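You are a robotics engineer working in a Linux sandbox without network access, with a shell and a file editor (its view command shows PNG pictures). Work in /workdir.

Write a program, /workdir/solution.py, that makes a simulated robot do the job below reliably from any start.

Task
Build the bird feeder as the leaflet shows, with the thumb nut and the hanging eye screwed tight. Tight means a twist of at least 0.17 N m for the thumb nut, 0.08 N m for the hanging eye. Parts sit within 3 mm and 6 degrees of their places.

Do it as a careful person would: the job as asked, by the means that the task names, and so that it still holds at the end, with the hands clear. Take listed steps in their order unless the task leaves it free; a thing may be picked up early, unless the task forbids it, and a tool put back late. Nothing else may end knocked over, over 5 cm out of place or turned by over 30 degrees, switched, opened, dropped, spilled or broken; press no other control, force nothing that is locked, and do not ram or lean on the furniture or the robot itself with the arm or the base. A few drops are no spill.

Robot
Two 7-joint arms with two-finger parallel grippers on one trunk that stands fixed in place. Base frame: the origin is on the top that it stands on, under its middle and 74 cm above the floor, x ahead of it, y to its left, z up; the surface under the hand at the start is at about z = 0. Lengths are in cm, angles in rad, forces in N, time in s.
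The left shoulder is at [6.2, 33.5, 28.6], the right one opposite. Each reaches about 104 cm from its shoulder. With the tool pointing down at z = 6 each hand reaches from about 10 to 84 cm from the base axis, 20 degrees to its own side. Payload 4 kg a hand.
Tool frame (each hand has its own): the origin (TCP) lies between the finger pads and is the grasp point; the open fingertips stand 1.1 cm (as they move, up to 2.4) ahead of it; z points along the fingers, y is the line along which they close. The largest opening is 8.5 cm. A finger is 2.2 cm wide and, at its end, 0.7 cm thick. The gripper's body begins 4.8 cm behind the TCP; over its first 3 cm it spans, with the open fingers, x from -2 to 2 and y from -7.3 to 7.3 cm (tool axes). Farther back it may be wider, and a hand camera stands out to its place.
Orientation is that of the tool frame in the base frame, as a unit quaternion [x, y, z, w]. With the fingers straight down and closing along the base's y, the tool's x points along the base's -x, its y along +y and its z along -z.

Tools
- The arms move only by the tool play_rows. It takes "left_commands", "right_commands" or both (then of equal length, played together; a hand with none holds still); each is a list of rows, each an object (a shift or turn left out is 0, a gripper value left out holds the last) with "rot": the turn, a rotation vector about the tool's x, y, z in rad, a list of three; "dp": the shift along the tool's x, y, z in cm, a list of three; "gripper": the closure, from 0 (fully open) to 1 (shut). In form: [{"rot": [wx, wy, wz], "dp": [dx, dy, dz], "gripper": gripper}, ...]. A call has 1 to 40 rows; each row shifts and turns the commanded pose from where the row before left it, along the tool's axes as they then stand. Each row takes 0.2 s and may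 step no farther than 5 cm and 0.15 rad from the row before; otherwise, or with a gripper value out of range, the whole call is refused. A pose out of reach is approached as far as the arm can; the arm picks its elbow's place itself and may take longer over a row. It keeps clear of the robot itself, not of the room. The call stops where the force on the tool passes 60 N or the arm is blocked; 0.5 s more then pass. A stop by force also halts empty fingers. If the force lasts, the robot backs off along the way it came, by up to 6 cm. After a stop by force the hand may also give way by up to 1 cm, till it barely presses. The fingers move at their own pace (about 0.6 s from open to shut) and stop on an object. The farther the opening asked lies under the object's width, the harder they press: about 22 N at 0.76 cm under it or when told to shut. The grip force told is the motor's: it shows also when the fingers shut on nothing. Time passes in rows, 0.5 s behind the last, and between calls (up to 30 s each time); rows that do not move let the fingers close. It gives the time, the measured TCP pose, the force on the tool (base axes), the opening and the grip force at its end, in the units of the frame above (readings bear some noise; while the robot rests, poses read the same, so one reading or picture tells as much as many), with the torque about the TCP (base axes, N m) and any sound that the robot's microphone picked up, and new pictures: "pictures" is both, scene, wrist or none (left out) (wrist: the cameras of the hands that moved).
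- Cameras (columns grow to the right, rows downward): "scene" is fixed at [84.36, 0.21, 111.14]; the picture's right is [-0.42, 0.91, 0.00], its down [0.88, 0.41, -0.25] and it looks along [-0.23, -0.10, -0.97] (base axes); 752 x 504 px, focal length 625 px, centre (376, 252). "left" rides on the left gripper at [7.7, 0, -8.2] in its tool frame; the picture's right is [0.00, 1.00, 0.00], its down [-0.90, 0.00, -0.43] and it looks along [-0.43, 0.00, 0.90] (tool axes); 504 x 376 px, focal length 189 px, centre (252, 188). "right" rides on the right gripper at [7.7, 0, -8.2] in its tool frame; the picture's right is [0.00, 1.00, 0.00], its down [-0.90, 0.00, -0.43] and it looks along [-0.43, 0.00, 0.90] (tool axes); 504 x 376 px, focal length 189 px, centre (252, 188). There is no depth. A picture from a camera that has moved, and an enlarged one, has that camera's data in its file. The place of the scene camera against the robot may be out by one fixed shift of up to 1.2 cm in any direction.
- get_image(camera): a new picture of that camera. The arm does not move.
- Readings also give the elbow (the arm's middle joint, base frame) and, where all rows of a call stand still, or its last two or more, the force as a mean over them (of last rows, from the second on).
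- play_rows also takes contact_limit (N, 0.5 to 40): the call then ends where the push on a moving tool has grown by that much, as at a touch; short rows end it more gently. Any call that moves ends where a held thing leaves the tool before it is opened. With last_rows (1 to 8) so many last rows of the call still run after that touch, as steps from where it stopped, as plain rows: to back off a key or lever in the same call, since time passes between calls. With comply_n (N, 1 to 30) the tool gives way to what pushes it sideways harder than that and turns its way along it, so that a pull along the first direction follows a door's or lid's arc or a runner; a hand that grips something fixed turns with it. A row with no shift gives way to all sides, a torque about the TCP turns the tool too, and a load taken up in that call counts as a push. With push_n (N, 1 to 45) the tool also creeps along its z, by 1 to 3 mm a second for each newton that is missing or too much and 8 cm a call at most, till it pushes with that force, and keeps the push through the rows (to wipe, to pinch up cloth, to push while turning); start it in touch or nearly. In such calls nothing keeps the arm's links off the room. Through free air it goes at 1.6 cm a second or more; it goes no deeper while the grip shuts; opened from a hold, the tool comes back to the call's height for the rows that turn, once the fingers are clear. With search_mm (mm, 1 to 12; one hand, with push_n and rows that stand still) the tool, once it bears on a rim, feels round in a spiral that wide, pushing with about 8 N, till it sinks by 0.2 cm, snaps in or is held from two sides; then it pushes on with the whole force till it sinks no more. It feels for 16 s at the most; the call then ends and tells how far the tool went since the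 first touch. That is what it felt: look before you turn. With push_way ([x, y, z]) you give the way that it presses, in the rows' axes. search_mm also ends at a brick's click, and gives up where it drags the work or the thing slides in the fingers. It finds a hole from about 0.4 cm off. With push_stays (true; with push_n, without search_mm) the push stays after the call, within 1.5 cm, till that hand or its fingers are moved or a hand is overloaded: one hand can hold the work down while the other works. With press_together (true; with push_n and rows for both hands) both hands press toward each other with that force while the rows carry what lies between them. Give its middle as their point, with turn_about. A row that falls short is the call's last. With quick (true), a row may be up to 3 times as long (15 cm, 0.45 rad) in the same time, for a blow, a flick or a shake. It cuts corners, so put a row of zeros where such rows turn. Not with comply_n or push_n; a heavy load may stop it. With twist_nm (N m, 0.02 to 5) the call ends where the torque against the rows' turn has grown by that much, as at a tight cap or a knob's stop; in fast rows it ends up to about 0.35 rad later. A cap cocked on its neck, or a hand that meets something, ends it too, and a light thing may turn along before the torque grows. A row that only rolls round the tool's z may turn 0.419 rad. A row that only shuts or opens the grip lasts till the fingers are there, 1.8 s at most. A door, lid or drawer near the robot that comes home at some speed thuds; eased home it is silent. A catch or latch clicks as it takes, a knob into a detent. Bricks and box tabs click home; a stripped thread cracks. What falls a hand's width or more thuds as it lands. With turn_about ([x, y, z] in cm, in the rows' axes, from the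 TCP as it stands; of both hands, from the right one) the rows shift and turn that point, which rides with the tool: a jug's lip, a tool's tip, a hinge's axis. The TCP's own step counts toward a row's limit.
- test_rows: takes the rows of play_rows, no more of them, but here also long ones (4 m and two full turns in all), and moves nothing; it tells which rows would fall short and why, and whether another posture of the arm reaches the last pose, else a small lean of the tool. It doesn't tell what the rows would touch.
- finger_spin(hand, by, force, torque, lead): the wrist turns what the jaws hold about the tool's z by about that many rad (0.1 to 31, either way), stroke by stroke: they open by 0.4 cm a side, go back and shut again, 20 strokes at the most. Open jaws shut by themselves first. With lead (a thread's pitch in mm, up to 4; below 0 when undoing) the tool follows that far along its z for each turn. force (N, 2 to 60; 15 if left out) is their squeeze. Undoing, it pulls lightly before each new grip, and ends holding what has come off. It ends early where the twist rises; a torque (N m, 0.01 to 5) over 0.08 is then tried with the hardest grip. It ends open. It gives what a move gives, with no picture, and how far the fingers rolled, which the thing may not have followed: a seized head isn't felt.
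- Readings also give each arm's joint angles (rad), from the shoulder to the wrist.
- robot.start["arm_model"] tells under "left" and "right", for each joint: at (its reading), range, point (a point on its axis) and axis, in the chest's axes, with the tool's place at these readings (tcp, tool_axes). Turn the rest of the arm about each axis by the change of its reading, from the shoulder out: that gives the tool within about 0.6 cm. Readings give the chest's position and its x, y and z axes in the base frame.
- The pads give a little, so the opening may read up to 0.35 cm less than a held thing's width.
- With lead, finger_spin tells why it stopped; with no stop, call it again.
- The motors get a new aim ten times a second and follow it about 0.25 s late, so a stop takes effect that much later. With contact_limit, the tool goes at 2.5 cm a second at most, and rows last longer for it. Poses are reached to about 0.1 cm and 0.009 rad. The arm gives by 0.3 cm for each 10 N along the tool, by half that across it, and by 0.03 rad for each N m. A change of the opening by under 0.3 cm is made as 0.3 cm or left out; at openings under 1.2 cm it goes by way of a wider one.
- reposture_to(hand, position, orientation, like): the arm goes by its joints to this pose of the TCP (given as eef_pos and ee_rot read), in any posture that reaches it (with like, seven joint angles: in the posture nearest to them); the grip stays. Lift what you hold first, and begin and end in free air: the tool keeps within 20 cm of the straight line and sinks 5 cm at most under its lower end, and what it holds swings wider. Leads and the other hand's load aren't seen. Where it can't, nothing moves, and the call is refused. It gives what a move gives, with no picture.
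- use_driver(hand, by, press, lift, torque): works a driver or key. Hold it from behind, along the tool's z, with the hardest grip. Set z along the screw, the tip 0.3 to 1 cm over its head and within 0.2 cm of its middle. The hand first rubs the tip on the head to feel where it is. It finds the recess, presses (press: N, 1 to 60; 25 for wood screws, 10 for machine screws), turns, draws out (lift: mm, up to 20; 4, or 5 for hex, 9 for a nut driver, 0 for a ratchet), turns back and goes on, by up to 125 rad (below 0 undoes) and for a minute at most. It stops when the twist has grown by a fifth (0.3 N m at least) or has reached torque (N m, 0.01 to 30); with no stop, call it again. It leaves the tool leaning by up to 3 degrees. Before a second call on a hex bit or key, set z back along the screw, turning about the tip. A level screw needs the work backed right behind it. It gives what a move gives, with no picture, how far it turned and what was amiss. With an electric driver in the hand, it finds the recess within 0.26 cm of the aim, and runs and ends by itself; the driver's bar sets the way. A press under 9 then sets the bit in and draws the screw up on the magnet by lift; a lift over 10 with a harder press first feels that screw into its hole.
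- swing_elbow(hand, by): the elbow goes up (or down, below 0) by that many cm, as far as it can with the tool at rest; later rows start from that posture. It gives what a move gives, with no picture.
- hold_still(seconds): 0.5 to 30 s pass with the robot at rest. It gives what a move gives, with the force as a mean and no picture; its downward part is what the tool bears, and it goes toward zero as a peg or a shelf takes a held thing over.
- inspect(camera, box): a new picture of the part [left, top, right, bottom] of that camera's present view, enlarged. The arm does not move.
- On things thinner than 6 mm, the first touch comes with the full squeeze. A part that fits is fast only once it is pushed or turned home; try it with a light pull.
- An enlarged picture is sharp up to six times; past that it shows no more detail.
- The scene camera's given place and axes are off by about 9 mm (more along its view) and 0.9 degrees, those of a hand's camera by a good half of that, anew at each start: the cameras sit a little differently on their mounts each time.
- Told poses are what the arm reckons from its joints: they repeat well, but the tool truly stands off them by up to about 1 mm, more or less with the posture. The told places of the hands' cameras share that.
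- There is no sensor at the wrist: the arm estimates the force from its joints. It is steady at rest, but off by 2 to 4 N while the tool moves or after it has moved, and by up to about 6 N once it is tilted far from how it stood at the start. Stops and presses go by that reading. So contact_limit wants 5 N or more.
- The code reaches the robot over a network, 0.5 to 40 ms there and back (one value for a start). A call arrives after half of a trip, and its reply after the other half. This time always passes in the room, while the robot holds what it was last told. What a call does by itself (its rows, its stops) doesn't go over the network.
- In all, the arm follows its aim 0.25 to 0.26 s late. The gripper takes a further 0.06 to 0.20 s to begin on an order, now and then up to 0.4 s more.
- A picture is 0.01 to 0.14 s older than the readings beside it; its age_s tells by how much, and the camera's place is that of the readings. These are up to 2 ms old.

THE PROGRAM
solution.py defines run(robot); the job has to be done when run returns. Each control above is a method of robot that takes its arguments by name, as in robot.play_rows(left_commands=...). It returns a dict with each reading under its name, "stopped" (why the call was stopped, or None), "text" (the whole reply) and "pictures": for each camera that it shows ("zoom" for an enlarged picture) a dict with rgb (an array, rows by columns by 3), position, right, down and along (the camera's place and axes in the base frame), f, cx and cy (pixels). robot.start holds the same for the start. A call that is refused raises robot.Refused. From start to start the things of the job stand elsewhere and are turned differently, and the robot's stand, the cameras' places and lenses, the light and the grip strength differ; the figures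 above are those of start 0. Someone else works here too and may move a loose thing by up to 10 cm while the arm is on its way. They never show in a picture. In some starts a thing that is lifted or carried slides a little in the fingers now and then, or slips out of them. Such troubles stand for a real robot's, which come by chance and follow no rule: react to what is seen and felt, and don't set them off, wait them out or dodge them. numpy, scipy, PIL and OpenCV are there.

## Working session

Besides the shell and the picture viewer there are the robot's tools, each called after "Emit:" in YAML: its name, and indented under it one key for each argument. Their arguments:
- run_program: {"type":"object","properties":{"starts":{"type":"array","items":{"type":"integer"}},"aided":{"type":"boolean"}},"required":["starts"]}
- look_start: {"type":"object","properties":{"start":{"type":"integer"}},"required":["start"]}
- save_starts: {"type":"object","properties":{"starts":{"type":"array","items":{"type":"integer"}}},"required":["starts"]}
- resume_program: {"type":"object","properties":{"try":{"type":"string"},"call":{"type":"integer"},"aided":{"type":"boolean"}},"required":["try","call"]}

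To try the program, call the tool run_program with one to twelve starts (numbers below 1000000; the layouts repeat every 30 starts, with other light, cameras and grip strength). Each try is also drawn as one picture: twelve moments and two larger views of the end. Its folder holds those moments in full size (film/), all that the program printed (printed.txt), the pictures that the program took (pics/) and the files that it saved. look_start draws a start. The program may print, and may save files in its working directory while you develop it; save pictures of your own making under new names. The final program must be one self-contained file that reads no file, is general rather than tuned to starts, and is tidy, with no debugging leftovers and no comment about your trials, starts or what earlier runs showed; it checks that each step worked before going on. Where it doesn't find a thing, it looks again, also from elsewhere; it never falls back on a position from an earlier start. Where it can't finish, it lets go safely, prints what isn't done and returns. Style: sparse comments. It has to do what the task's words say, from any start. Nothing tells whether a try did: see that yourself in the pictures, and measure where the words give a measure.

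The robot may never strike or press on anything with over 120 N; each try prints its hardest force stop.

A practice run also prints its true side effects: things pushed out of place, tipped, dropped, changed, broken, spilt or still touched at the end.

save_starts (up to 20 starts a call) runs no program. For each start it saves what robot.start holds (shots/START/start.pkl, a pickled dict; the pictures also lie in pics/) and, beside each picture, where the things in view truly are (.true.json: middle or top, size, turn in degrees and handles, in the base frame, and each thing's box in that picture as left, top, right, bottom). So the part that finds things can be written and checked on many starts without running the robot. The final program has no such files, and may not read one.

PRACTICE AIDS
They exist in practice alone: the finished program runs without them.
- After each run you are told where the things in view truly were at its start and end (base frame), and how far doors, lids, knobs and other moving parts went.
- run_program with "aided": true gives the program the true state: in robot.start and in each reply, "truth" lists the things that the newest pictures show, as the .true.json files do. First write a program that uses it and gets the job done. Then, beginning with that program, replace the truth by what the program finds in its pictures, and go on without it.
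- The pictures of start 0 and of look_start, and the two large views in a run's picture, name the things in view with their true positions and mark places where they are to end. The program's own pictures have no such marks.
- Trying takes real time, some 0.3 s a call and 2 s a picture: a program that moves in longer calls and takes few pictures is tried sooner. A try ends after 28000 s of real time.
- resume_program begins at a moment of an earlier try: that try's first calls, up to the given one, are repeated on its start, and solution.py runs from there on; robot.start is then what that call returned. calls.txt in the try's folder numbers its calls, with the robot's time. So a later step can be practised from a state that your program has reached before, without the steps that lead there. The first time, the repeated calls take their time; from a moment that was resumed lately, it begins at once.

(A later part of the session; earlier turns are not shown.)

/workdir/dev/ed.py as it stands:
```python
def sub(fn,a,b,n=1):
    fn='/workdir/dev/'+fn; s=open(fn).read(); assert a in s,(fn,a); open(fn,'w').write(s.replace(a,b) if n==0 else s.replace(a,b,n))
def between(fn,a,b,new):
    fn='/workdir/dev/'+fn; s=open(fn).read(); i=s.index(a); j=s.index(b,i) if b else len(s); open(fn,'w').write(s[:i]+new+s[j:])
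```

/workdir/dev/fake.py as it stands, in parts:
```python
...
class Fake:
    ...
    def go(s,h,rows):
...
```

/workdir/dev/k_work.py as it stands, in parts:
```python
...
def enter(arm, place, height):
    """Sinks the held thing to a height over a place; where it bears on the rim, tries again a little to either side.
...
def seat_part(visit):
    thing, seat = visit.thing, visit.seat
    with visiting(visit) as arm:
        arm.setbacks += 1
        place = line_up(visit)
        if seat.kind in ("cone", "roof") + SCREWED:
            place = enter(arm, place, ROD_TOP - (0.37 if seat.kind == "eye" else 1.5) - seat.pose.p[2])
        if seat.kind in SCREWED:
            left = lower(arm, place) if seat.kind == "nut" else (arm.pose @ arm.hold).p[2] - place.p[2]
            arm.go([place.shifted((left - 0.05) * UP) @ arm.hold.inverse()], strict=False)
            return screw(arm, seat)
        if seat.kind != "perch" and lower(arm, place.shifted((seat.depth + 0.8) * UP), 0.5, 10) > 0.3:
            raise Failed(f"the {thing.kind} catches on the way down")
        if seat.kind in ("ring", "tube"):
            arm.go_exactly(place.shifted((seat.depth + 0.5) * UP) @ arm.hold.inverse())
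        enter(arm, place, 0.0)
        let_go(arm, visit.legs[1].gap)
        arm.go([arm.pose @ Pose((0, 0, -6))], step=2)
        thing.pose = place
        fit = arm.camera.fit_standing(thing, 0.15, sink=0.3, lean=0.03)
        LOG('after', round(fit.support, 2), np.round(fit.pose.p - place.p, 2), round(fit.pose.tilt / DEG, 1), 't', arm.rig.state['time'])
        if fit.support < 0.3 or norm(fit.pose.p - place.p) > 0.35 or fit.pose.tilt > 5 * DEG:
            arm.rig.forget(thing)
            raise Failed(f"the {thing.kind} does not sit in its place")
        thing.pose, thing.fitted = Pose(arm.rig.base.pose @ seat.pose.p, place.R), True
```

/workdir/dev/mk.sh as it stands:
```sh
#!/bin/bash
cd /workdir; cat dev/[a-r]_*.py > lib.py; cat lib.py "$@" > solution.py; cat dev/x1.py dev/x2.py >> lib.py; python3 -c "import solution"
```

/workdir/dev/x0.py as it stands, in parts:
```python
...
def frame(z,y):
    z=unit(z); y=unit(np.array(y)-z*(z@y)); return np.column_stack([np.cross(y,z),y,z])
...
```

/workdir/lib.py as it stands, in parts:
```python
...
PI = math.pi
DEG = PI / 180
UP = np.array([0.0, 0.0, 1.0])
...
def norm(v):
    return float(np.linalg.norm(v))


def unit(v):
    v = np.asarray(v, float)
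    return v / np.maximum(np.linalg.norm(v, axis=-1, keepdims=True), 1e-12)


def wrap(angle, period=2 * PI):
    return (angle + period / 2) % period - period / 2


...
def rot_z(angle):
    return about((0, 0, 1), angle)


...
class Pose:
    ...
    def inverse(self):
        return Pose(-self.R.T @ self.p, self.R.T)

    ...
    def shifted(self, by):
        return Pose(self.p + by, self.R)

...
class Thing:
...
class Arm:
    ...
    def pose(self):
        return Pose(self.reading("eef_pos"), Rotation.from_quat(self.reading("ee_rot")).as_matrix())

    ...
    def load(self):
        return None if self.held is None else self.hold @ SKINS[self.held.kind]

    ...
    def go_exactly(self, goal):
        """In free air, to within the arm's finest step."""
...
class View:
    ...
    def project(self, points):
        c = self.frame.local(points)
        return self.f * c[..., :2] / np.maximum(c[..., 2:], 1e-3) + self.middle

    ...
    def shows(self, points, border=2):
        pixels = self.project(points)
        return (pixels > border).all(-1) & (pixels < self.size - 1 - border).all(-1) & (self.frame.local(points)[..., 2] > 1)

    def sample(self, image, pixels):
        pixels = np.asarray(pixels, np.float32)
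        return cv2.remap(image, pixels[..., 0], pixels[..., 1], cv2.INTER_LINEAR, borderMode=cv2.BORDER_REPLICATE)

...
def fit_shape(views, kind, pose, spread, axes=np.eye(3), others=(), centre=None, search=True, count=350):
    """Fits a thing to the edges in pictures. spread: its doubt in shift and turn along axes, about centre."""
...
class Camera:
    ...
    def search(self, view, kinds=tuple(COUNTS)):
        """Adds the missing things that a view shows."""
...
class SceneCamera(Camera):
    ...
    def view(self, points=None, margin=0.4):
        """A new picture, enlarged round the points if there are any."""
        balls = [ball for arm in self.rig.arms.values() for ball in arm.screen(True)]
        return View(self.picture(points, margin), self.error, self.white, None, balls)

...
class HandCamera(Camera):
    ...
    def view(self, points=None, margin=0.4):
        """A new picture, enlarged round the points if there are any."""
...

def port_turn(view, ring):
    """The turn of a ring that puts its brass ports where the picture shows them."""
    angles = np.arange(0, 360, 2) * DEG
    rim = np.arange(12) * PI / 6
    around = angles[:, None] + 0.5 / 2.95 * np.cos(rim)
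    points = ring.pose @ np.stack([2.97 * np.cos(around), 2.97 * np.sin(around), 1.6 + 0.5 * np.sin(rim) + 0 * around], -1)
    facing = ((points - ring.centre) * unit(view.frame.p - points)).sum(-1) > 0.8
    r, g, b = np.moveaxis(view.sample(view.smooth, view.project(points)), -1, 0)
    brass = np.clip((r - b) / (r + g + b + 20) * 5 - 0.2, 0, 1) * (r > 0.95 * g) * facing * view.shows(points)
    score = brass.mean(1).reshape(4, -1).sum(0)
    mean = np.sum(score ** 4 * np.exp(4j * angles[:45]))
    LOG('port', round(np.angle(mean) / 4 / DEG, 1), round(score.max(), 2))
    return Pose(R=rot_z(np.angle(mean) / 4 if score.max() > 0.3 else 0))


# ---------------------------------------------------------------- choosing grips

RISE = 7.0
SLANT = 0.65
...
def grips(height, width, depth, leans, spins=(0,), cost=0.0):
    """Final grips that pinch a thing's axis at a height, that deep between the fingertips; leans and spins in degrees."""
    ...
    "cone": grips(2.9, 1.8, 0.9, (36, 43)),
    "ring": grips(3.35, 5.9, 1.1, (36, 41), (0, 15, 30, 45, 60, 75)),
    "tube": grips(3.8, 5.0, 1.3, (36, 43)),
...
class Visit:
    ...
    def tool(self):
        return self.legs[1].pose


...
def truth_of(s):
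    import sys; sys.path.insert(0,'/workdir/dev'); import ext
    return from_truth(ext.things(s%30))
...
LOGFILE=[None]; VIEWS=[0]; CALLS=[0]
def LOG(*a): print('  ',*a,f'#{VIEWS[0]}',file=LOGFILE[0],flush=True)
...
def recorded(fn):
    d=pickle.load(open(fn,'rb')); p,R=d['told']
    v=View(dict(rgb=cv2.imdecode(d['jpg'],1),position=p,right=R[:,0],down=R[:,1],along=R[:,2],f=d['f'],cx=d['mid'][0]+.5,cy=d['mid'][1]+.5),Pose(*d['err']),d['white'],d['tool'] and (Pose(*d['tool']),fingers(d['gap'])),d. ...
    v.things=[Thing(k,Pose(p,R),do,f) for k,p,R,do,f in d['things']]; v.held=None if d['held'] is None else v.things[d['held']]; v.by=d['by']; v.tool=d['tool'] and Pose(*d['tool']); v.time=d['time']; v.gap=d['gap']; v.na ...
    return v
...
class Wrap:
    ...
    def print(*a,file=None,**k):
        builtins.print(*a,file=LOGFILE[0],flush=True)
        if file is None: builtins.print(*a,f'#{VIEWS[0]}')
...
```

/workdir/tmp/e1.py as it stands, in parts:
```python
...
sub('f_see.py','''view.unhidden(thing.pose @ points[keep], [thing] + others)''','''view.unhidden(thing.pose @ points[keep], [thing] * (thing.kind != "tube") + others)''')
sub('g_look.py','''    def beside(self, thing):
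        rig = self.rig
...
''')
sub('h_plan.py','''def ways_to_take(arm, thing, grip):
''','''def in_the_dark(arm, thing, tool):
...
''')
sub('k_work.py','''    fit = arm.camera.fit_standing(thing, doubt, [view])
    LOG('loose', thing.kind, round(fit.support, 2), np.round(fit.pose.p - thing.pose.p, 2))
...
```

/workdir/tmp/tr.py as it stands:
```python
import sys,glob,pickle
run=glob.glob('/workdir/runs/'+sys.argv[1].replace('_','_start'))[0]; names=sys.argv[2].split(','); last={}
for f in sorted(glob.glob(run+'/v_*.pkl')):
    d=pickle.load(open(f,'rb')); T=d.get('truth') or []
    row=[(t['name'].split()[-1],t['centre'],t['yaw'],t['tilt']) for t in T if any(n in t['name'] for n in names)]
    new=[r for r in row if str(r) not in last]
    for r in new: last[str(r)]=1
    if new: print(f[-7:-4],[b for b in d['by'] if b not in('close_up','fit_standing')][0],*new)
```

```bash
cd /workdir && python3 - <<'E'
import sys; sys.path.insert(0,'/workdir/dev')
from ed import *
sub('h_plan.py','''"ring": grips(3.35, 5.9, 1.1, (36, 41), (0, 15, 30, 45, 60, 75)),''','''"ring": grips(3.35, 5.9, 1.1, (36, 41), (15, 45, 75)) + grips(3.35, 5.9, 1.1, (36, 41), (0, 30, 60), cost=1.5),''')
between('g_look.py','def port_turn',None,'''def port_turn(view, ring):
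    """The turn of a ring that puts its brass ports where the picture shows them."""
    angles, rim = np.arange(0, 360, 2) * DEG, np.arange(12) * PI / 6

    def brass(radius):
        around = angles[:, None] + radius / 2.95 * np.cos(rim)
        points = ring.pose @ np.stack([2.97 * np.cos(around), 2.97 * np.sin(around), 1.6 + radius * np.sin(rim) + 0 * around], -1)
        facing = ((points - ring.centre) * unit(view.frame.p - points)).sum(-1) > 0.8
        r, g, b = np.moveaxis(view.sample(view.smooth, view.project(points)), -1, 0)
        return (np.clip((r - b) / (r + g + b + 20) * 5 - 0.2, 0, 1) * (r > 0.95 * g) * facing * view.shows(points)).mean(1)

    score = np.maximum(brass(0.5) - 1.5 * brass(0.85), 0).reshape(4, -1).sum(0)
    mean = np.sum(score ** 4 * np.exp(4j * angles[:45]))
    LOG('port', round(np.angle(mean) / 4 / DEG, 1), round(score.max(), 2))
    return Pose(R=rot_z(np.angle(mean) / 4 if score.max() > 0.3 else 0))


''')
E
bash dev/mk.sh dev/x1.py dev/x2.py dev/t_all.py
cat > tmp/pt.py <<'E'
import sys,glob,io; sys.path[:0]=['/workdir','/workdir/dev']
from lib import *
import lib
E={}
for run in sorted(glob.glob('/workdir/runs/03[567]_start*')):
    for f in sorted(glob.glob(run+'/v_*.pkl')):
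        d=pickle.load(open(f,'rb'))
        if 'fit_held' in d['by'] and d['things'][d['held']][0]=='ring': k='held'
        elif 'sight_loose' in d['by']: k='loose'
        else: continue
        if k=='loose':
            near=min(d['things'],key=lambda t:norm((t[1]-d['tool'][0])[:2]))
            if near[0]!='ring': continue
        v=recorded(f); t=v.held or min(v.things,key=lambda t:norm((t.pose.p-v.tool.p)[:2]))
        tr=[x for x in v.truth or [] if x['name']=='port ring' and norm(x['centre']-t.centre)<1 and x['tilt']<5]
        if not tr: continue
        fit=fit_shape([v],'ring',t.pose,[.1,.1,.1,.01,.01,1e-4],others=[o for o in v.things if o is not t])
        lib.LOGFILE[0]=s=io.StringIO(); p=fit.pose@port_turn(v,Thing('ring',fit.pose))
        e=wrap(p.yaw/DEG-tr[0]['yaw'],90); sc=float(s.getvalue().split()[2]); E.setdefault(k,[]).append((e,sc))
        if abs(e)>2 or sc<.6: print(f[14:],k,round(e,1),sc)
for k,x in E.items(): x=np.array(x); print(k,len(x),x.mean(0),x.std(0))
E
OMP_NUM_THREADS=1 python3 tmp/pt.py
```

```text
035_start25/v_129.pkl held -0.1 0.58
035_start25/v_130.pkl held 0.3 0.5
035_start25/v_132.pkl held -0.1 0.4
035_start25/v_133.pkl held 0.3 0.57
035_start25/v_134.pkl held 0.4 0.42
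035_start25/v_135.pkl held -0.2 0.5
035_start25/v_136.pkl held 0.1 0.47
035_start29/v_141.pkl held -0.9 0.25
035_start7/v_137.pkl held 0.6 0.53
037_start19/v_132.pkl held 0.2 0.45
037_start20/v_128.pkl held 0.1 0.42
037_start26/v_128.pkl held -0.3 0.2
loose 137 [-0.15059762  1.16656934] [0.43649337 0.20408399]
held 152 [-0.17903159  1.11342105] [0.40282243 0.32173073]
```

```bash
cd /workdir && python3 - <<'E'
import sys; sys.path.insert(0,'/workdir/dev')
from ed import *
sub('k_work.py','''        if seat.kind in ("ring", "tube"):
            arm.go_exactly(place.shifted((seat.depth + 0.5) * UP) @ arm.hold.inverse())
        enter(arm, place, 0.0)
''','''        for last in (False, False, True):
            if seat.kind in ("ring", "tube"):
                arm.go_exactly(place.shifted((seat.depth + 0.5) * UP) @ arm.hold.inverse())
            enter(arm, place, 0.0)
            if last or seat.kind != "ring" or abs(wrap(thing.pose.yaw - place.yaw)) < 2.5 * DEG:
                break
            arm.go([arm.aim.shifted((seat.depth + 0.5) * UP)], step=0.3)
''')
E
bash dev/mk.sh dev/x1.py dev/x2.py dev/t_all.py; cat tmp/plan.py tmp/all.sh dev/fake.py; grep -h "spin time" runs/03[67]_start*/log.txt | cut -c1-150
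```

```text
import sys; sys.path[:0]=['/workdir','/workdir/dev']
from fake import *
import lib
class Stop(Exception): pass
def do(v,s):
    a=v.arm
    if rig.active is not a: a.other.park()
    rig.active=a; r=F.rep
    try: a.travel(v.legs); a.set_gap(v.legs[0].gap); a.go([l.pose for l in v.legs[1:]])
    except Blocked as e: rig.barred.append((a,v.tool)); out.append(s+f'[{e} {v.thing.kind} {v.legs[0].pose.p.round()}]'); return None
    return s+'*'*(F.rep>r)
def job():
  for seats in STEPS:
    k=seats[0].kind; seats=list(seats); s=k[:2]+':'; it=0
    while seats:
        it+=1
        if it>16: raise Stop(s+'LOOP')
        a=next((a for a in rig.arms.values() if a.held),None); P=Planner(rig,seats)
        if not a:
            try: v=P.choose([t for t in rig.of_kind(k) if not t.fitted])
            except Failed as e:
                th=([t for t in rig.of_kind(k) if not t.fitted]+[Thing(k,Pose())])[0]; out.append(s+'FAIL'+str(th.centre.round())); th.fitted=True; th.pose=rig.base.pose@seats.pop().pose; continue
            a=v.arm; r=do(v,s+a.name[0]+'!'*v.aside+'?'*(rig.caution<1))
            if not r: continue
            s=r; a.held,a.hold,a.grip=v.thing,v.grip.tool.inverse(),v.grip; a.set_gap(v.grip.width); a.go([v.legs[0].pose],strict=False); aside=v.aside
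            continue
        t=a.held; w=None
        for ample in () if aside else (rig.supposing,contextlib.nullcontext):
            with ample(): w=w or (a.grip.final and visit_to_seat(a,t,a.hold,a.grip.width,seats)) or P.relay(a,t,a.hold,a.grip)
        if not w:
            s+='a'; w=next(filter(None,(best_visit(visits_to_lay(a,t,a.hold,a.grip.width,places_at(t.kind,a.grip,p)),2) for p in good_spots(rig,t,a,[a],12))),None)
            if not w: raise Stop(s+'NOROOM')
        r=do(w,s+('>' if w.seat else '^' if w.place.tilt<.1 else '/' if w.place.tilt<.7 else '_'))
        if not r: continue
        s=r; a.held=None; a.set_gap(w.legs[-1].gap); t.pose=settled(t.kind,w.place)
        if not w.seat and rest_of(t)==len(RESTS[t.kind]): t.pose=resting(t.kind,RESTS[t.kind][1],w.place.yaw).shifted(t.centre*vec(1,1,0))
        if not w.seat: t.pose=standing(t,t.pose)
        if w.seat:
            k in SCREWED and a.go([a.pose@Pose((0,0,-6))]); t.fitted=True; seats.remove(w.seat); out.append(s); s=k[:2]+':'; it=0
        else: a.go([w.legs[0].pose],strict=False)
for n in map(int,sys.argv[1:]):
    F=Fake(n); rig=Rig(F); rig.things+=truth_of(n); t0=time.time(); out=[]; lib.LOGFILE[0]=open("/dev/null","w"); [setattr(a.camera,"calibrated",True) for a in rig.arms.values()]; rig.ground=[t.centre[:2] for t in rig.things[1:] if t.kind!='leaflet']
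    R=np.random.default_rng(n+int(os.environ.get('DROP',0)))
    for t in rig.loose() if os.environ.get('DROP') else ():
        if t.kind not in FIXTURES+('roof',) and R.random()<.7:
            old=t.pose
            for _ in range(9):
                t.pose=resting(t.kind,R.choice(RESTS[t.kind][1:]),R.uniform(0,7)).shifted((old@BOUNDS[t.kind][0]+R.normal(0,3,3))*vec(1,1,0))
                if rig.plausible(t): break
            else: t.pose=old
    try: job()
    except (Stop,Failed) as e: out.append(str(e))
    print(n,' '.join(out),'sim',round(F.t),'cpu',round(time.time()-t0),flush=True)
#!/bin/bash
cd /workdir; export OMP_NUM_THREADS=1
timeout 3000 python3 $1 $(seq 0 2 29) > tmp/p0.txt 2>&1 &
timeout 3000 python3 $1 $(seq 1 2 29) > tmp/p1.txt 2>&1; wait; cat tmp/p0.txt tmp/p1.txt | sort -s -n -k1,1 | cut -c1-${2:-220}
"""Kinematic stand-in for the robot."""
from lib import *
class Fake:
    class Refused(Exception): pass
    def __init__(s,n):
        s.start=pickle.load(open(f'/workdir/shots/{n}/start.pkl','rb')); st=s.start
        s.ch={h:Chain(st['arm_model'][h],np.array(st['chest position'])) for h in HANDS}
        s.aim={h:Pose(st[h+'_eef_pos'],Rotation.from_quat(st[h+'_ee_rot']).as_matrix()) for h in HANDS}
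        s.q={h:s.ch[h].settle(np.array([st[h+'_joint angles']]),s.aim[h])[0] for h in HANDS}; s.gap={h:8.5 for h in HANDS}; s.t=0; s.rep=0; s.short=0
    def reply(s,stopped=None,text=''):
        d=dict(time=s.t,stopped=stopped,text=text)
        for h in HANDS:
            _,_,p,R=s.ch[h].forward(s.q[h]); d.update({h+'_eef_pos':p[0],h+'_ee_rot':Rotation.from_matrix(R[0]).as_quat(),h+'_joint angles':s.q[h][0],h+'_finger_gap':s.gap[h]})
        return d
    def go(s,h,rows):
        q,aim,gap,ch=s.q[h],s.aim[h],s.gap[h],s.ch[h]; short=False
        for r in rows:
            to=aim@Pose(r.get('dp',(0,0,0)),turn(r.get('rot',(0,0,0))))
            for p in aim.steps_to(to,2.5,.07):
                q,left=ch.settle(q,p,2)
                if ch.room(q)[0]<0 or left[0]>.004: short=True; q=np.clip(q,ch.low,ch.high)
            aim=to
            if 'gripper' in r: gap=8.53*(1-r['gripper'])
        return q,aim,gap,short
    def play_rows(s,**k):
        st=None
        for h in HANDS:
            if h+'_commands' in k:
                s.q[h],s.aim[h],s.gap[h],short=s.go(h,k[h+'_commands']); s.t+=.5+.2*len(k[h+'_commands'])
                if short: st='fell short'; s.short+=1
        return s.reply(st)
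    def get_image(s,camera): return dict(pictures={camera:s.start['pictures'][camera]})
    def inspect(s,camera,box):
        p=dict(s.start['pictures'][camera]); H,W=p['rgb'].shape[:2]; l,t,r,b=box; k=min(W/(r-l),2.); s.zooms=getattr(s,'zooms',0)+1
        p['rgb']=cv2.resize(p['rgb'][t:b,l:r],None,fx=k,fy=k,interpolation=cv2.INTER_CUBIC); p['f']*=k; p['cx']=(p['cx']-l)*k; p['cy']=(p['cy']-t)*k
        return dict(pictures=dict(zoom=p))
    def test_rows(s,**k):
        return dict(text='fall short' if any(s.go(h,k[h+'_commands'])[3] for h in HANDS if h+'_commands' in k) else 'ok')
    def reposture_to(s,hand,position,orientation,like):
        s.aim[hand]=Pose(position,Rotation.from_quat(orientation).as_matrix()); s.q[hand]=s.ch[hand].settle(np.array([like]),s.aim[hand])[0]; s.t+=10; s.rep+=1
        return s.reply()
   spin time: 681.5 | fingers rolled: 0.192 | strokes: 2 | stopped: the twist at the wrist rose to the torque asked for #204
   spin time: 692.7 | fingers rolled: 0.035 | strokes: 2 | stopped: the twist at the wrist rose to the torque asked for #204
   spin time: 743.0 | fingers rolled: 0.035 | strokes: 2 | stopped: the twist at the wrist rose to the torque asked for #209
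   spin time: 754.9 | fingers rolled: 0.192 | strokes: 2 | stopped: the twist at the wrist rose to the torque asked for #209
   spin time: 686.2 | fingers rolled: 12.601 | strokes: 6 #192
   spin time: 746.4 | fingers rolled: 12.601 | strokes: 6 #192
   spin time: 764.6 | fingers rolled: 1.536 | strokes: 3 | stopped: the twist at the wrist rose to the torque asked for #192
   spin time: 776.2 | fingers rolled: 0.017 | strokes: 2 | stopped: the twist at the wrist rose to the torque asked for #192
   spin time: 685.7 | fingers rolled: 0.017 | strokes: 2 | stopped: the twist at the wrist rose to the torque asked for #204
   spin time: 696.8 | fingers rolled: 0.035 | strokes: 2 | stopped: the twist at the wrist rose to the torque asked for #204
   spin time: 724.0 | fingers rolled: 0.035 | strokes: 2 | stopped: the twist at the wrist rose to the torque asked for #205
   spin time: 789.9 | fingers rolled: 9.093 | strokes: 7 | stopped: the twist at the wrist rose to the torque asked for #205
   spin time: 622.7 | fingers rolled: 0.035 | strokes: 2 | stopped: the twist at the wrist rose to the torque asked for #191
   spin time: 633.5 | fingers rolled: 0.035 | strokes: 2 | stopped: the twist at the wrist rose to the torque asked for #191
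   spin time: 804.9 | fingers rolled: 0.96 | strokes: 2 | stopped: the twist at the wrist rose to the torque asked for #208
   spin time: 816.0 | fingers rolled: 0.035 | strokes: 2 | stopped: the twist at the wrist rose to the torque asked for #208
   spin time: 769.2 | fingers rolled: 0.035 | strokes: 2 | stopped: the twist at the wrist rose to the torque asked for #197
   spin time: 780.0 | fingers rolled: 0.017 | strokes: 2 | stopped: the twist at the wrist rose to the torque asked for #197
   spin time: 712.1 | fingers rolled: 0.035 | strokes: 2 | stopped: the twist at the wrist rose to the torque asked for #198
   spin time: 723.2 | fingers rolled: 0.017 | strokes: 2 | stopped: the twist at the wrist rose to the torque asked for #198
   spin time: 719.0 | fingers rolled: 0.035 | strokes: 2 | stopped: the twist at the wrist rose to the torque asked for #197
   spin time: 730.4 | fingers rolled: 0.017 | strokes: 2 | stopped: the twist at the wrist rose to the torque asked for #197
   spin time: 801.5 | fingers rolled: 0.035 | strokes: 2 | stopped: the twist at the wrist rose to the torque asked for #225
   spin time: 812.5 | fingers rolled: 0.017 | strokes: 2 | stopped: the twist at the wrist rose to the torque asked for #225
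   spin time: 742.9 | fingers rolled: 0.035 | strokes: 2 | stopped: the twist at the wrist rose to the torque asked for #197
   spin time: 754.0 | fingers rolled: 0.017 | strokes: 2 | stopped: the twist at the wrist rose to the torque asked for #197
   spin time: 667.9 | fingers rolled: 12.601 | strokes: 5 #195
   spin time: 731.9 | fingers rolled: 12.182 | strokes: 6 | stopped: the twist at the wrist rose to the torque asked for #195
   spin time: 743.1 | fingers rolled: 0.017 | strokes: 2 | stopped: the twist at the wrist rose to the torque asked for #195
   spin time: 704.2 | fingers rolled: 8.098 | strokes: 5 | stopped: it turns too hard, or the strokes slip, at about 0.24 N m #200
   spin time: 719.1 | fingers rolled: 0.785 | strokes: 2 | stopped: the twist at the wrist rose to the torque asked for #200
   spin time: 776.0 | fingers rolled: 0.192 | strokes: 2 | stopped: the twist at the wrist rose to the torque asked for #199
   spin time: 787.2 | fingers rolled: 0.017 | strokes: 2 | stopped: the twist at the wrist rose to the torque asked for #199
```

```bash
cd /workdir && cat > tmp/nt.py <<'E'
import sys,glob,re
for run in sorted(sum((glob.glob(f'/workdir/runs/{r}_start*') for r in sys.argv[1:]),[])):
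    L=open(run+'/log.txt').read().splitlines(); sp=[i for i,l in enumerate(L) if 'spin time' in l]
    if not sp: continue
    i=sp[0]
    while 'stroke ' not in L[i]: i-=1
    w=L[i].split(); n,free,ang=int(w[1]),w[2],float(w[3]); last=L[i]
    while 'lower' not in L[i]: i-=1
    left=float(re.search(r'\[(.*?)\]',L[i]).group(1).split()[2])
    rolls=[float(re.search(r'rolled: ([\d.]+)',L[k]).group(1)) for k in sp]
    after=next(l for l in L[sp[-1]:] if 'after' in l)
    eye=[l for l in L[sp[-1]:] if 'stroke ' in l][-1].split()
    print(run[14:],'left',left,'turns',round((n*3.1416+ang)/6.283,2),free,rolls,'total',round((n*3.1416+ang+sum(rolls))/6.283,2),after[9:36],'| eye',round((int(eye[1])*3.1416+float(eye[3]))/6.283,2))
E
python3 tmp/nt.py 035 036 037; grep -B16 -A3 "rolled: 9.093" runs/036_start*/log.txt | cut -d- -f2- | cut -c1-200
```

```text
036_start0 left 0.73 turns 6.0 True [0.192, 0.035] total 6.04 0.74 [-0.04 -0.01  0.02] 0. | eye 4.01
036_start10 left 0.52 turns 6.0 False [0.035, 0.192] total 6.03 0.79 [-0.   -0.02 -0.13] 0. | eye 4.0
036_start12 left 0.63 turns 1.77 False [12.601, 12.601, 1.536, 0.017] total 6.03 0.84 [0.   0.01 0.01] 0.0 t | eye 4.01
036_start15 left 0.59 turns 6.0 True [0.017, 0.035] total 6.01 0.79 [-0.03 -0.02  0.05] 0. | eye 4.01
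036_start17 left 0.43 turns 6.0 False [0.035, 9.093] total 7.45 0.72 [ 0.03 -0.03 -0.05] 0. | eye 4.01
036_start18 left 0.62 turns 6.0 True [0.035, 0.035] total 6.01 0.83 [-0.05  0.01 -0.11] 0. | eye 4.01
036_start5 left 0.51 turns 6.0 True [0.96, 0.035] total 6.16 0.78 [-0.01 -0.01 -0.03] 0. | eye 4.02
037_start14 left 0.51 turns 6.0 True [0.035, 0.017] total 6.01 0.67 [-0.04  0.02  0.05] 0. | eye 4.01
037_start19 left 0.66 turns 6.0 False [0.035, 0.017] total 6.01 0.81 [-0.01 -0.02 -0.11] 0. | eye 4.0
037_start20 left 0.61 turns 6.0 True [0.035, 0.017] total 6.01 0.83 [-0.01  0.   -0.06] 0. | eye 4.0
037_start23 left 0.43 turns 6.0 True [0.035, 0.017] total 6.01 0.79 [-0.03 -0.03 -0.07] 0. | eye 4.0
037_start24 left 0.62 turns 6.0 True [0.035, 0.017] total 6.01 0.7 [-0.03 -0.03 -0.02] 0.0 | eye 4.0
037_start26 left 0.55 turns 2.16 False [12.601, 12.182, 0.017] total 6.11 0.8 [ 0.05  0.   -0.01] 0.0 | eye 4.0
037_start27 left 0.62 turns 4.61 False [8.098, 0.785] total 6.02 0.82 [-0.02 -0.03 -0.06] 0. | eye 4.01
037_start28 left 0.48 turns 6.0 True [0.192, 0.017] total 6.03 0.76 [-0.02  0.02 -0.09] 0. | eye 4.01
   stroke 0 True 3.14 [ 0.05  0.16 -0.04] 2.45 F[ 3.4 -2.8 -1. ] M[-0.28  0.19  0.09] #205
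   stroke 1 True 3.14 [ 0.09  0.09 -0.3 ] 2.45 F[ 4.6 -2.1  0.8] M[ 0.06  0.36 -0.08] #205
   stroke 2 True 3.14 [ 0.06  0.13 -0.36] 2.41 F[4.3 2.4 0.7] M[-0.12  0.41 -0.05] #205
   stroke 3 True 3.14 [ 0.06  0.17 -0.37] 2.31 F[3.8 1.2 0.3] M[-0.08  0.14 -0.03] #205
   stroke 4 True 3.14 [ 0.09  0.04 -0.43] 2.31 F[ 4.8 -0.2 -0.3] M[-0.27  0.38  0.06] #205
   stroke 5 True 3.14 [ 0.08  0.08 -0.41] 2.28 F[ 3.8 -2.8  0. ] M[0.19 0.24 0.04] #205
   stroke 6 True 3.14 [ 0.06  0.06 -0.44] 2.28 F[ 3.8 -1.8 -1.1] M[-0.06  0.41  0.05] #205
   stroke 7 True 3.14 [ 0.06  0.12 -0.43] 2.28 F[ 1.1 -2.1  1.2] M[-0.03  0.22  0.07] #205
   stroke 8 True 3.14 [ 0.07  0.1  -0.44] 2.28 F[ 1.7 -2.8 -0.1] M[-0.03  0.29 -0.09] #205
   stroke 9 True 3.14 [ 0.06  0.12 -0.41] 2.31 F[ 1.8 -1.8  0.4] M[-0.04  0.67  0.05] #205
   stroke 10 True 3.14 [ 0.    0.13 -0.49] 2.31 F[ 3.4 -1.  -0.2] M[-0.14  0.32 -0.12] #205
   stopped: stopped in row 12 (right hand): the torque grew by the amount asked; the commanded pose is now the measured one #205
   stroke 11 False 3.13 [ 0.    0.14 -0.44] 2.31 F[-1.1 -0.6 -0.1] M[ 0.06  0.07 -0.23] #205
   stopped: the twist at the wrist rose to the torque asked for #205
   spin time: 724.0 | fingers rolled: 0.035 | strokes: 2 | stopped: the twist at the wrist rose to the torque asked for #205
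   stopped: the twist at the wrist rose to the torque asked for #205
runs/036_start17/log.txt:   spin time: 789.9 | fingers rolled: 9.093 | strokes: 7 | stopped: the twist at the wrist rose to the torque asked for #205
   base 0.94 [-0.034 -0.087 -0.258] #206
   rod 0.11 [ 0.015 -0.009  0.001] #206
   after 0.72 [ 0.03 -0.03 -0.05] 0.0 t 792.1 #207
```

```bash
cd /workdir && python3 tmp/tr.py 036_17 base | cut -c1-200; bash tmp/all.sh tmp/plan.py 330
```

```text
001 complete ('base', [38.9, 4.5, 11.3], 133.0, 0)
206 screw ('base', [38.8, 4.5, 11.3], 133.0, 0)
309 screw ('base', [39.1, 4.4, 11.3], 129.0, 0)
0 pe:r> pe:r> pe:r> pe:r> co:r> ri:r> tu:r*> ri:r> tu:r> ro:r> nu:r> ey:r_r*^r>* sim 283 cpu 14
1 pe:r*> pe:r> pe:r> pe:r>* co:r> ri:r*>* tu:r*> ri:r*>* tu:r*> ro:r> nu:r> ey:l*^r> sim 457 cpu 16
2 pe:r> pe:r> pe:r> pe:r>* co:r*> ri:r*>* tu:r> ri:r> tu:r> ro:r^r> nu:r> ey:r_*r^r*> sim 344 cpu 16
3 pe:r> pe:r> pe:r> pe:r> co:r> ri:r> tu:r> ri:r*>* tu:r> ro:r> nu:r>* ey:r_l^l> sim 283 cpu 14
4 pe:l> pe:l> pe:l> pe:l> co:l> ri:l*> tu:l> ri:l> tu:l> ro:l> nu:l> ey:l_l^l> sim 220 cpu 13
5 pe:r> pe:r*> pe:r> pe:r> co:r> ri:r*> tu:r> ri:r*>* tu:r> ro:r> nu:l>* ey:r_r^*r*> sim 504 cpu 18
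6 pe:l> pe:l>* pe:r> pe:r> co:r> ri:r> tu:r*> ri:r> tu:r> ro:r> nu:r> ey:r^*r*> sim 343 cpu 14
7 pe:r*> pe:r> pe:r> pe:r^l> co:l*> ri:l>* tu:l> ri:l> tu:l> ro:r> nu:r>* ey:l^r> sim 357 cpu 14
8 pe:r> pe:r> pe:r> pe:r>* co:r*> ri:r>* tu:r*> ri:r> tu:r> ro:r> nu:r> ey:r_r^r>* sim 302 cpu 15
9 pe:r> pe:r> pe:l> pe:r>* co:r*> ri:r>* tu:r*> ri:r> tu:r> ro:r> nu:r*^*r> ey:r^*r>* sim 446 cpu 20
10 pe:r> pe:r> pe:r> pe:r*> co:r> ri:r*> tu:r*> ri:r> tu:r> ro:r> nu:r>* ey:r_*l^l> sim 359 cpu 16
11 pe:r> pe:r> pe:r> pe:r>* co:r> ri:r*> tu:r*> ri:r*>* tu:r> ro:r> nu:r>* ey:r*^*r*> sim 512 cpu 18
12 pe:r> pe:r*> pe:r> pe:l> co:l>* ri:l>* tu:l> ri:l> tu:l> ro:r> nu:r>* ey:r_r*^r>* sim 374 cpu 16
13 pe:r> pe:r> pe:r> pe:r> co:r> ri:r> tu:r> ri:r*> tu:r> ro:r>* nu:r> ey:r_*l^l>* sim 360 cpu 18
14 pe:r>* pe:r> pe:r> pe:r>* co:r> ri:r*> tu:r> ri:r> tu:r> ro:r> nu:l>* ey:l*^*l*>* sim 477 cpu 17
15 pe:r> pe:r> pe:r*>* pe:l>* co:l> ri:l> tu:l> ri:r>* tu:r> ro:r> nu:r> ey:r*^*r*> sim 447 cpu 17
16 pe:r> pe:r*> pe:l>* pe:l> co:l> ri:l> tu:l> ri:r*> tu:r> ro:l> nu:l*^*r> ey:l_r*^*r*> sim 510 cpu 21
17 pe:r>* pe:r*> pe:r>* pe:l*> co:l> ri:l> tu:l*> ri:l> tu:l> ro:r>* nu:r>* ey:r^*r>* sim 546 cpu 19
18 pe:r> pe:r>* pe:l> pe:l> co:l> ri:l> tu:l> ri:l> tu:l> ro:l> nu:l> ey:l^*l*> sim 326 cpu 12
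19 pe:r*> pe:r>* pe:r> pe:r> co:r*>* ri:r>* tu:r> ri:r> tu:r> ro:r> nu:r> ey:r^*r*> sim 437 cpu 15
20 pe:r> pe:r*> pe:r> pe:l> co:l> ri:l> tu:l> ri:l>* tu:l> ro:r> nu:r>* ey:r_*r*^*r>* sim 470 cpu 17
21 pe:r> pe:r> pe:r> pe:l[no free way to the place perch [ 18. -30.  12.]] pe:r> co:r> ri:r> tu:r> ri:r> tu:r> ro:l> nu:r> ey:r_r^r>* sim 247 cpu 33
22 pe:l> pe:l> pe:l> pe:r>* co:r> ri:r> tu:r> ri:r> tu:r> ro:r> nu:r> ey:r*^*r> sim 346 cpu 14
23 pe:r> pe:r> pe:r> pe:r^l> co:l*> ri:l>* tu:l> ri:l*> tu:l> ro:r> nu:r>* ey:l*^r> sim 351 cpu 16
24 pe:r> pe:r> pe:r> pe:r> co:r> ri:r*> tu:r> ri:r> tu:r> ro:r> nu:r> ey:r*^*r>* sim 337 cpu 13
25 pe:l> pe:l> pe:l> pe:r> co:r*> ri:r> tu:r> ri:r> tu:r*> ro:l> nu:l^*l>* ey:l_*l^l>* sim 435 cpu 18
26 pe:l>* pe:l>* pe:l> pe:l*>* co:l*> ri:l> tu:l*> ri:l*> tu:l> ro:l> nu:l> ey:l^l> sim 385 cpu 12
27 pe:r> pe:r> pe:r> pe:l> co:l> ri:l> tu:l> ri:l> tu:l> ro:r> nu:r> ey:r*^*r> sim 265 cpu 13
28 pe:r> pe:r> pe:r> pe:l> co:l> ri:l> tu:l> ri:l> tu:l> ro:r>* nu:r> ey:r_r^*r*> sim 306 cpu 16
29 pe:l> pe:l> pe:l> pe:l^r*>* co:r*>* ri:r> tu:r*>* ri:l*>* tu:l> ro:l> nu:l*^l> ey:l^l>* sim 691 cpu 33
```

```bash
cd /workdir && cat dev/c_solid.py; cat > dev/final.sh <<'E'
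#!/bin/bash
cd /workdir; cat dev/[a-r]_*.py | grep -v "^ *LOG(" | sed -e :a -e '/^\n*$/{$d;N;ba' -e '}' > ${1:-solution.py}
E
bash dev/final.sh tmp/final.py; wc tmp/final.py; grep -n "LOG\|forces(\|show(" tmp/final.py; awk 'length>140' tmp/final.py | wc -l; awk 'length>120' tmp/final.py | wc -l; python3 -m pyflakes tmp/final.py; python3 - <<'E'
import ast,re,collections
s=open('/workdir/tmp/final.py').read(); t=ast.parse(s)
c=collections.Counter(re.findall(r'[A-Za-z_]\w*',s))
for n in ast.walk(t):
    if isinstance(n,(ast.FunctionDef,ast.ClassDef)) and c[n.name]<2: print('unused def',n.name)
    if isinstance(n,ast.Attribute) and isinstance(n.ctx,ast.Store) and not any(isinstance(m,ast.Attribute) and m.attr==n.attr and isinstance(m.ctx,ast.Load) for m in ast.walk(t)): print('unused attr',n.attr)
for f in [t]+[n for n in ast.walk(t) if isinstance(n,ast.FunctionDef)]:
    ld={n.id for n in ast.walk(f) if isinstance(n,ast.Name) and isinstance(n.ctx,ast.Load)}
    st={n.id for n in ast.walk(f) if isinstance(n,ast.Name) and isinstance(n.ctx,ast.Store)}
    if f is not t: st|={a.arg for a in f.args.args}
    u=st-ld-{'_','self'}
    if u: print(getattr(f,'name','module'),u)
E
```

```text
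# ---------------------------------------------------------------- solids

def polygon_distance(corners, points):
    sides = np.roll(corners, -1, 0) - corners
    dx, dy = points[:, :1] - corners[:, 0], points[:, 1:] - corners[:, 1]
    t = np.clip((dx * sides[:, 0] + dy * sides[:, 1]) / (sides ** 2).sum(1), 0, 1)
    distance = np.sqrt(((dx - t * sides[:, 0]) ** 2 + (dy - t * sides[:, 1]) ** 2).min(1))
    crosses = ((dy >= 0) != (dy >= sides[:, 1])) & ((sides[:, 0] * dy > sides[:, 1] * dx) == (sides[:, 1] > 0))
    return np.where(crosses.sum(1) % 2 == 1, -distance, distance)


def spaced(a, b, spacing):
    n = max(1, round(norm(b - a) / spacing))
    return a + (np.arange(n)[:, None] + 0.5) / n * (b - a)


def outward_normals(corners):
    sides = unit(np.roll(corners, -1, 0) - corners)
    return np.column_stack([sides[:, 1], -sides[:, 0]])


def quads(grid):
    """The four-sided faces of a grid of points that closes on itself along its first axis."""
    after = np.roll(grid, -1, 0)
    return np.stack([grid[:, :-1], grid[:, 1:], after[:, 1:], after[:, :-1]], 2).reshape(-1, 4, 3)


class Lathe:
    """A solid of revolution about its frame's z, from an anticlockwise profile of (r, z)."""

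    def __init__(self, profile, frame=None, painted=True):
        self.profile, self.painted = np.array(profile, float), painted
        self.frame = frame or Pose()
        self.normals = outward_normals(self.profile)
        r, z = self.profile.T
        self.filled = np.column_stack([np.where(r > 0, r, -r.max()), z])
        self.centre = self.frame @ vec(0, 0, (z.min() + z.max()) / 2)
        self.radius = math.hypot(r.max(), np.ptp(z) / 2)

    def distance(self, points):
        p = self.frame.local(points)
        return polygon_distance(self.filled, np.column_stack([np.hypot(p[:, 0], p[:, 1]), p[:, 2]]))

    def skin(self, spacing):
        points = []
        for a, b in zip(self.profile, np.roll(self.profile, -1, 0)):
            for r, z in np.linspace(a, b, math.ceil(norm(b - a) / spacing), endpoint=False):
                angles = np.linspace(0, 2 * PI, max(1, math.ceil(2 * PI * r / spacing)), endpoint=False)
                points.append(np.column_stack([r * np.cos(angles), r * np.sin(angles), 0 * angles + z]))
        return self.frame @ np.vstack(points)

    def facets(self):
        angles = np.linspace(0, 2 * PI, 13 if self.profile[:, 0].max() < 1.5 else 25)
        r, z = self.profile.T[:, :, None]
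        return quads(self.frame @ np.stack([r * np.cos(angles), r * np.sin(angles), z + 0 * angles], -1))

    def edges(self, eye, spacing):
        """Points on creases and outlines as seen from eye, their directions, and the way out of the solid."""
        eye = self.frame.local(eye)
        points, ways, outs = [np.zeros((0, 3))], [np.zeros((0, 3))], [np.zeros((0, 3))]
        for k, (r, z) in enumerate(self.profile):
            before, after = self.normals[k - 1], self.normals[k]
            if r > 0:
                angles = np.linspace(0, 2 * PI, max(12, round(2 * PI * r / spacing)), endpoint=False)
                c, s = np.cos(angles), np.sin(angles)
                facing = np.outer(eye[0] * c + eye[1] * s - r, [before[0], after[0]]) + (eye[2] - z) * vec(before[1], after[1]) > 0
                convex = before[0] * after[1] > before[1] * after[0]
                rim = (facing[:, 0] != facing[:, 1]) & convex
                keep = rim | (facing.all(1) & (before @ after < 0.8))
                points.append(np.column_stack([r * c, r * s, 0 * c + z])[keep])
                ways.append(np.column_stack([-s, c, 0 * c])[keep])
                outs.append((np.column_stack([c, s, 0 * c + 1]) * (before + after)[[0, 0, 1]])[keep])
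            r2, z2 = self.profile[(k + 1) % len(self.profile)]
            if after[0] > 0.05:
                cosine = (r - after[1] * (eye[2] - z) / after[0]) / max(math.hypot(eye[0], eye[1]), 1e-6)
                for side in (-1, 1) if abs(cosine) < 1 else ():
                    out = heading(bearing(eye) + side * math.acos(cosine))
                    a, b = r * out + z * UP, r2 * out + z2 * UP
                    points.append(spaced(a, b, spacing))
                    ways.append(np.tile(unit(b - a), (len(points[-1]), 1)))
                    outs.append(np.tile(after[0] * out + after[1] * UP, (len(points[-1]), 1)))
        return self.frame @ np.vstack(points), np.vstack(ways) @ self.frame.R.T, np.vstack(outs) @ self.frame.R.T


class Prism:
    """An anticlockwise polygon of (x, y) drawn out along its frame's z."""
    painted = True

    def __init__(self, corners, z0, z1, frame=None):
        self.corners, self.z0, self.z1 = np.array(corners, float), z0, z1
        self.frame = frame or Pose()
        low, high = vec(*self.corners.min(0), z0), vec(*self.corners.max(0), z1)
        self.centre, self.radius = self.frame @ ((low + high) / 2), norm(high - low) / 2

    def distance(self, points):
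        p = self.frame.local(points)
        d = np.column_stack([polygon_distance(self.corners, p[:, :2]), np.maximum(self.z0 - p[:, 2], p[:, 2] - self.z1)])
        return np.minimum(d.max(1), 0) + np.linalg.norm(np.maximum(d, 0), axis=1)

    def skin(self, spacing):
        rim = np.vstack([np.linspace(a, b, math.ceil(norm(b - a) / spacing), endpoint=False)
                         for a, b in zip(self.corners, np.roll(self.corners, -1, 0))])
        levels = np.linspace(self.z0, self.z1, math.ceil((self.z1 - self.z0) / spacing) + 1)
        return self.frame @ np.vstack([np.column_stack([rim, np.full(len(rim), z)]) for z in levels])

    def facets(self):
        ends = self.frame @ np.array([[(*corner, z) for z in (self.z0, self.z1)] for corner in self.corners])
        return np.vstack([quads(ends)] + [ends[[0, k, k + 1, k + 2]].transpose(1, 0, 2) for k in range(1, len(ends) - 2)])

    def edges(self, eye, spacing):
        eye = self.frame.local(eye)
        facing = ((eye[:2] - self.corners) * outward_normals(self.corners)).sum(1) > 0
        lines = []
        for k, (a, b) in enumerate(zip(self.corners, np.roll(self.corners, -1, 0))):
            lines.append((vec(*a, self.z0), vec(*b, self.z0), facing[k], eye[2] < self.z0))
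            lines.append((vec(*a, self.z1), vec(*b, self.z1), facing[k], eye[2] > self.z1))
            lines.append((vec(*a, self.z0), vec(*a, self.z1), facing[k], facing[k - 1]))
        points, ways, outs = [np.zeros((0, 3))], [np.zeros((0, 3))], [np.zeros((0, 3))]
        for a, b, one, other in lines:
            if one or other:
                points.append(spaced(a, b, spacing))
                ways.append(np.tile(unit(b - a), (len(points[-1]), 1)))
                outs.append(points[-1] - self.frame.local(self.centre))
        return self.frame @ np.vstack(points), np.vstack(ways) @ self.frame.R.T, np.vstack(outs) @ self.frame.R.T


def box(x0, x1, y0, y1, z0, z1, frame=None):
    return Prism([(x0, y0), (x1, y0), (x1, y1), (x0, y1)], z0, z1, frame)


def cylinder(r, z0, z1, frame=None, bore=0.0):
    return Lathe([(bore, z0), (r, z0), (r, z1), (bore, z1)], frame)


def torus(r, wire, frame):
    return Lathe([(r + wire * math.cos(a), wire * math.sin(a)) for a in np.arange(12) * PI / 6], frame)


def distance_to(solids, points, within):
    """Signed distance of points from a group of solids; exact where it is under within."""
    distance = np.full(len(points), float(within))
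    for solid in solids:
        near = np.flatnonzero(((points - solid.centre) ** 2).sum(1) < (solid.radius + max(within, 0)) ** 2)
        if len(near):
            distance[near] = np.minimum(distance[near], solid.distance(points[near]))
    return distance


ALONG_X = Pose(R=[[0, 0, 1], [1, 0, 0], [0, 1, 0]])


def fingertip(gap):
    """How far the fingertips stand ahead of the TCP."""
    return math.sqrt(5.7 ** 2 - (gap / 2 - 0.52) ** 2) - 3.26


def hand_solids(gap):
    """The pads and the rest of the hand, in the tool frame."""
    h, t = gap / 2, fingertip(gap)
    pads, rest = [], []
    for frame in (Pose(), Pose(R=rot_z(PI))):
        link = frame @ ALONG_X
        pads.append(box(-1.1, 1.1, h, h + 0.7, t - 3.75, t, frame))
        rest += [box(-0.8, 0.8, h + 0.7, h + 1.4, t - 3.8, t - 0.45, frame),
                 Prism([(h + 0.1, t - 3.8), (h + 0.1, t - 5), (5.6, -9.4), (7.1, -9.4), (7.1, -7), (h + 3.7, t - 4.3),
                        (h + 1.4, t - 3.8)], -1.4, 1.4, link),
                 Prism([(0.5, -9), (2, -9), (h + 1.2, t - 5), (h + 0.1, t - 4.6)], -2, 2, link)]
    rest += [Prism([(-1.6, -5.1), (-4.4, -8.6), (-4.2, -10.3), (4.2, -10.3), (4.4, -8.6), (1.6, -5.1)], -1.6, 1.6, ALONG_X),
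             cylinder(3.9, -22, -10.1),
             box(-5.8, -3.2, -1.8, 1.8, -13.2, -9.0),
             box(-1.3, 1.3, -1.3, 1.3, -2.7, -0.1, Pose((7.7, 0, -8.2), rot_y(-25.5 * DEG))),
             box(3.5, 7.8, -0.7, 0.7, -13.6, -10.2),
             box(3.5, 8.6, -4.6, 4.6, -18, -14)]
    return pads, rest


@functools.cache
def hand_skin(gap):
    pads, rest = hand_solids(gap)
    return np.vstack([s.skin(0.6) for s in pads] + [s.skin(1.0 if s.radius < 5 else 1.5) for s in rest])


  2550  15468 125419 tmp/final.py
3
78
unused def run
unused def __matmul__
module {'fitted', 'spare', 'load', 'aside', 'final', 'table', 'information'}
locate {'score'}
python3.13: No module named pyflakes
```

```bash
cd /workdir && cat runs/03[1-7]_start*/printed.txt | grep "Setback\|Stopped" | sed 's/#.*//; s/[0-9.]* cm//' | cut -c1-140 | sort | uniq -c | sort -rn; awk 'length>135 {print FILENAME": "$0}' dev/[a-r]_*.py | grep -v "LOG("
```

```text
     43 Setback: no way to take the perch is free. 
     19 Setback: the perch is not where it was. 
     17 Setback: the perch slipped out of the fingers. 
     14 Setback: no free way to the place. 
     13 Setback: the ring is not where it was. 
     12 Setback: the ring stands otherwise than planned. 
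     11 Setback: something has been moved. 
     10 Setback: not found: tube. 
     10 Setback: no way to take the roof is free. 
     10 Setback: no way to take the eye is free. 
      9 Setback: the ring slipped out of the fingers. 
      8 Setback: not found: base. 
      7 Setback: the tube slipped out of the fingers. 
      5 Setback: the roof slipped out of the fingers. 
      4 Stopped: no way to take the perch is free. Not done: perch, cone, ring, tube, ring, tube, roof, nut, eye 
      4 Setback: the cone slipped out of the fingers. 
      4 Setback: not found: nut. 
      3 Setback: the eye slipped out of the fingers. 
      3 Setback: not found: holder, nut. 
      3 Setback: no way to take the nut is free. 
      2 Setback: the ring does not go in. 
      2 Setback: the perch does not sit in its place. 
      2 Setback: the nut slipped out of the fingers. 
      2 Setback: the nut is not where it was. 
      2 Setback: the base is not where it was. 
      2 Setback: no way to take the tube is free. 
      1 Stopped: the work makes no headway. Not done: tube, ring, tube, roof, nut, eye 
      1 Stopped: the work makes no headway. Not done: eye 
      1 Stopped: the ring is not where it was. Not done: ring, tube, ring, tube, roof, nut, eye 
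      1 Stopped: the perch is not where it was. Not done: perch, perch, perch, cone, ring, tube, ring, tube, roof, nut, eye 
      1 Stopped: the nut is not where it was. Not done: nut, eye 
      1 Stopped: something has been moved. Not done: cone, ring, tube, ring, tube, roof, nut, eye 
      1 Stopped: not found: tube. Not done: tube, roof, nut, eye 
      1 Stopped: not found: holder, nut. Not done: nut, eye 
      1 Stopped: not found: base. Not done: eye 
      1 Stopped: no way to take the tube is free. Not done: tube, ring, tube, roof, nut, eye 
      1 Stopped: no way to take the roof is free. Not done: roof, nut, eye 
      1 Stopped: no way to take the eye is free. Not done: eye 
      1 Setback: the tube is not where it was. 
      1 Setback: the tube does not sit in its place. 
      1 Setback: the right arm fell short by  (stopped in row 18 (right hand): the held thing left the tool; the commanded pose is now the measured 
      1 Setback: the nut does not sit in its place. 
      1 Setback: the left arm fell short by  (stopped in row 5 (left hand): the force on the tool passed its limit at 77 N (the readings are from af
      1 Setback: the left arm fell short by  (stopped in row 4 (left hand): the force on the tool passed its limit at 84 N (the readings are from af
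      1 Setback: the left arm fell short by  (stopped in row 4 (left hand): the force on the tool passed its limit at 74 N (the readings are from af
      1 Setback: the fingers did not shut on the perch as planned. 
      1 Setback: the fingers did not shut on the nut as planned. 
      1 Setback: the eye is not where it was. 
      1 Setback: the eye does not sit in its place. 
      1 Setback: play_rows was refused (row 1 steps farther than a row can; nothing moved). 
dev/g_look.py:                 spots = [(point, reach) for point, reach in blobs(view, kind, rig.things) if all(norm(point - old) > 0.7 for old in tried)]
dev/g_look.py:             if fit.count > (120 if thing.kind == "base" else 25) and (fit.support < 0.42 or norm(fit.pose.p - thing.pose.p) > 0.3 + 2 * doubt):
dev/h_plan.py:     return any(other.distance(lines, 0.5).min() < 0.4 for other in arm.rig.loose() if other is not thing and other.kind not in FIXTURES)
dev/h_plan.py:     for spot, _ in sorted(free_spots(rig, thing), key=lambda s: remoteness(s[0], arm) + min(remoteness(s[0], a) for a in takers) - s[1] / 2.5):
dev/h_plan.py:                 visits = [min(found, key=lambda v: v.cost + (v.arm is not self.rig.active)) for found in map(self.direct, things) if found]
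dev/k_work.py:                     points = points[~(view.shows(points, 12) & view.unhidden(points, rig.things) & (view.f > 3 * view.frame.local(points)[:, 2]))]
```

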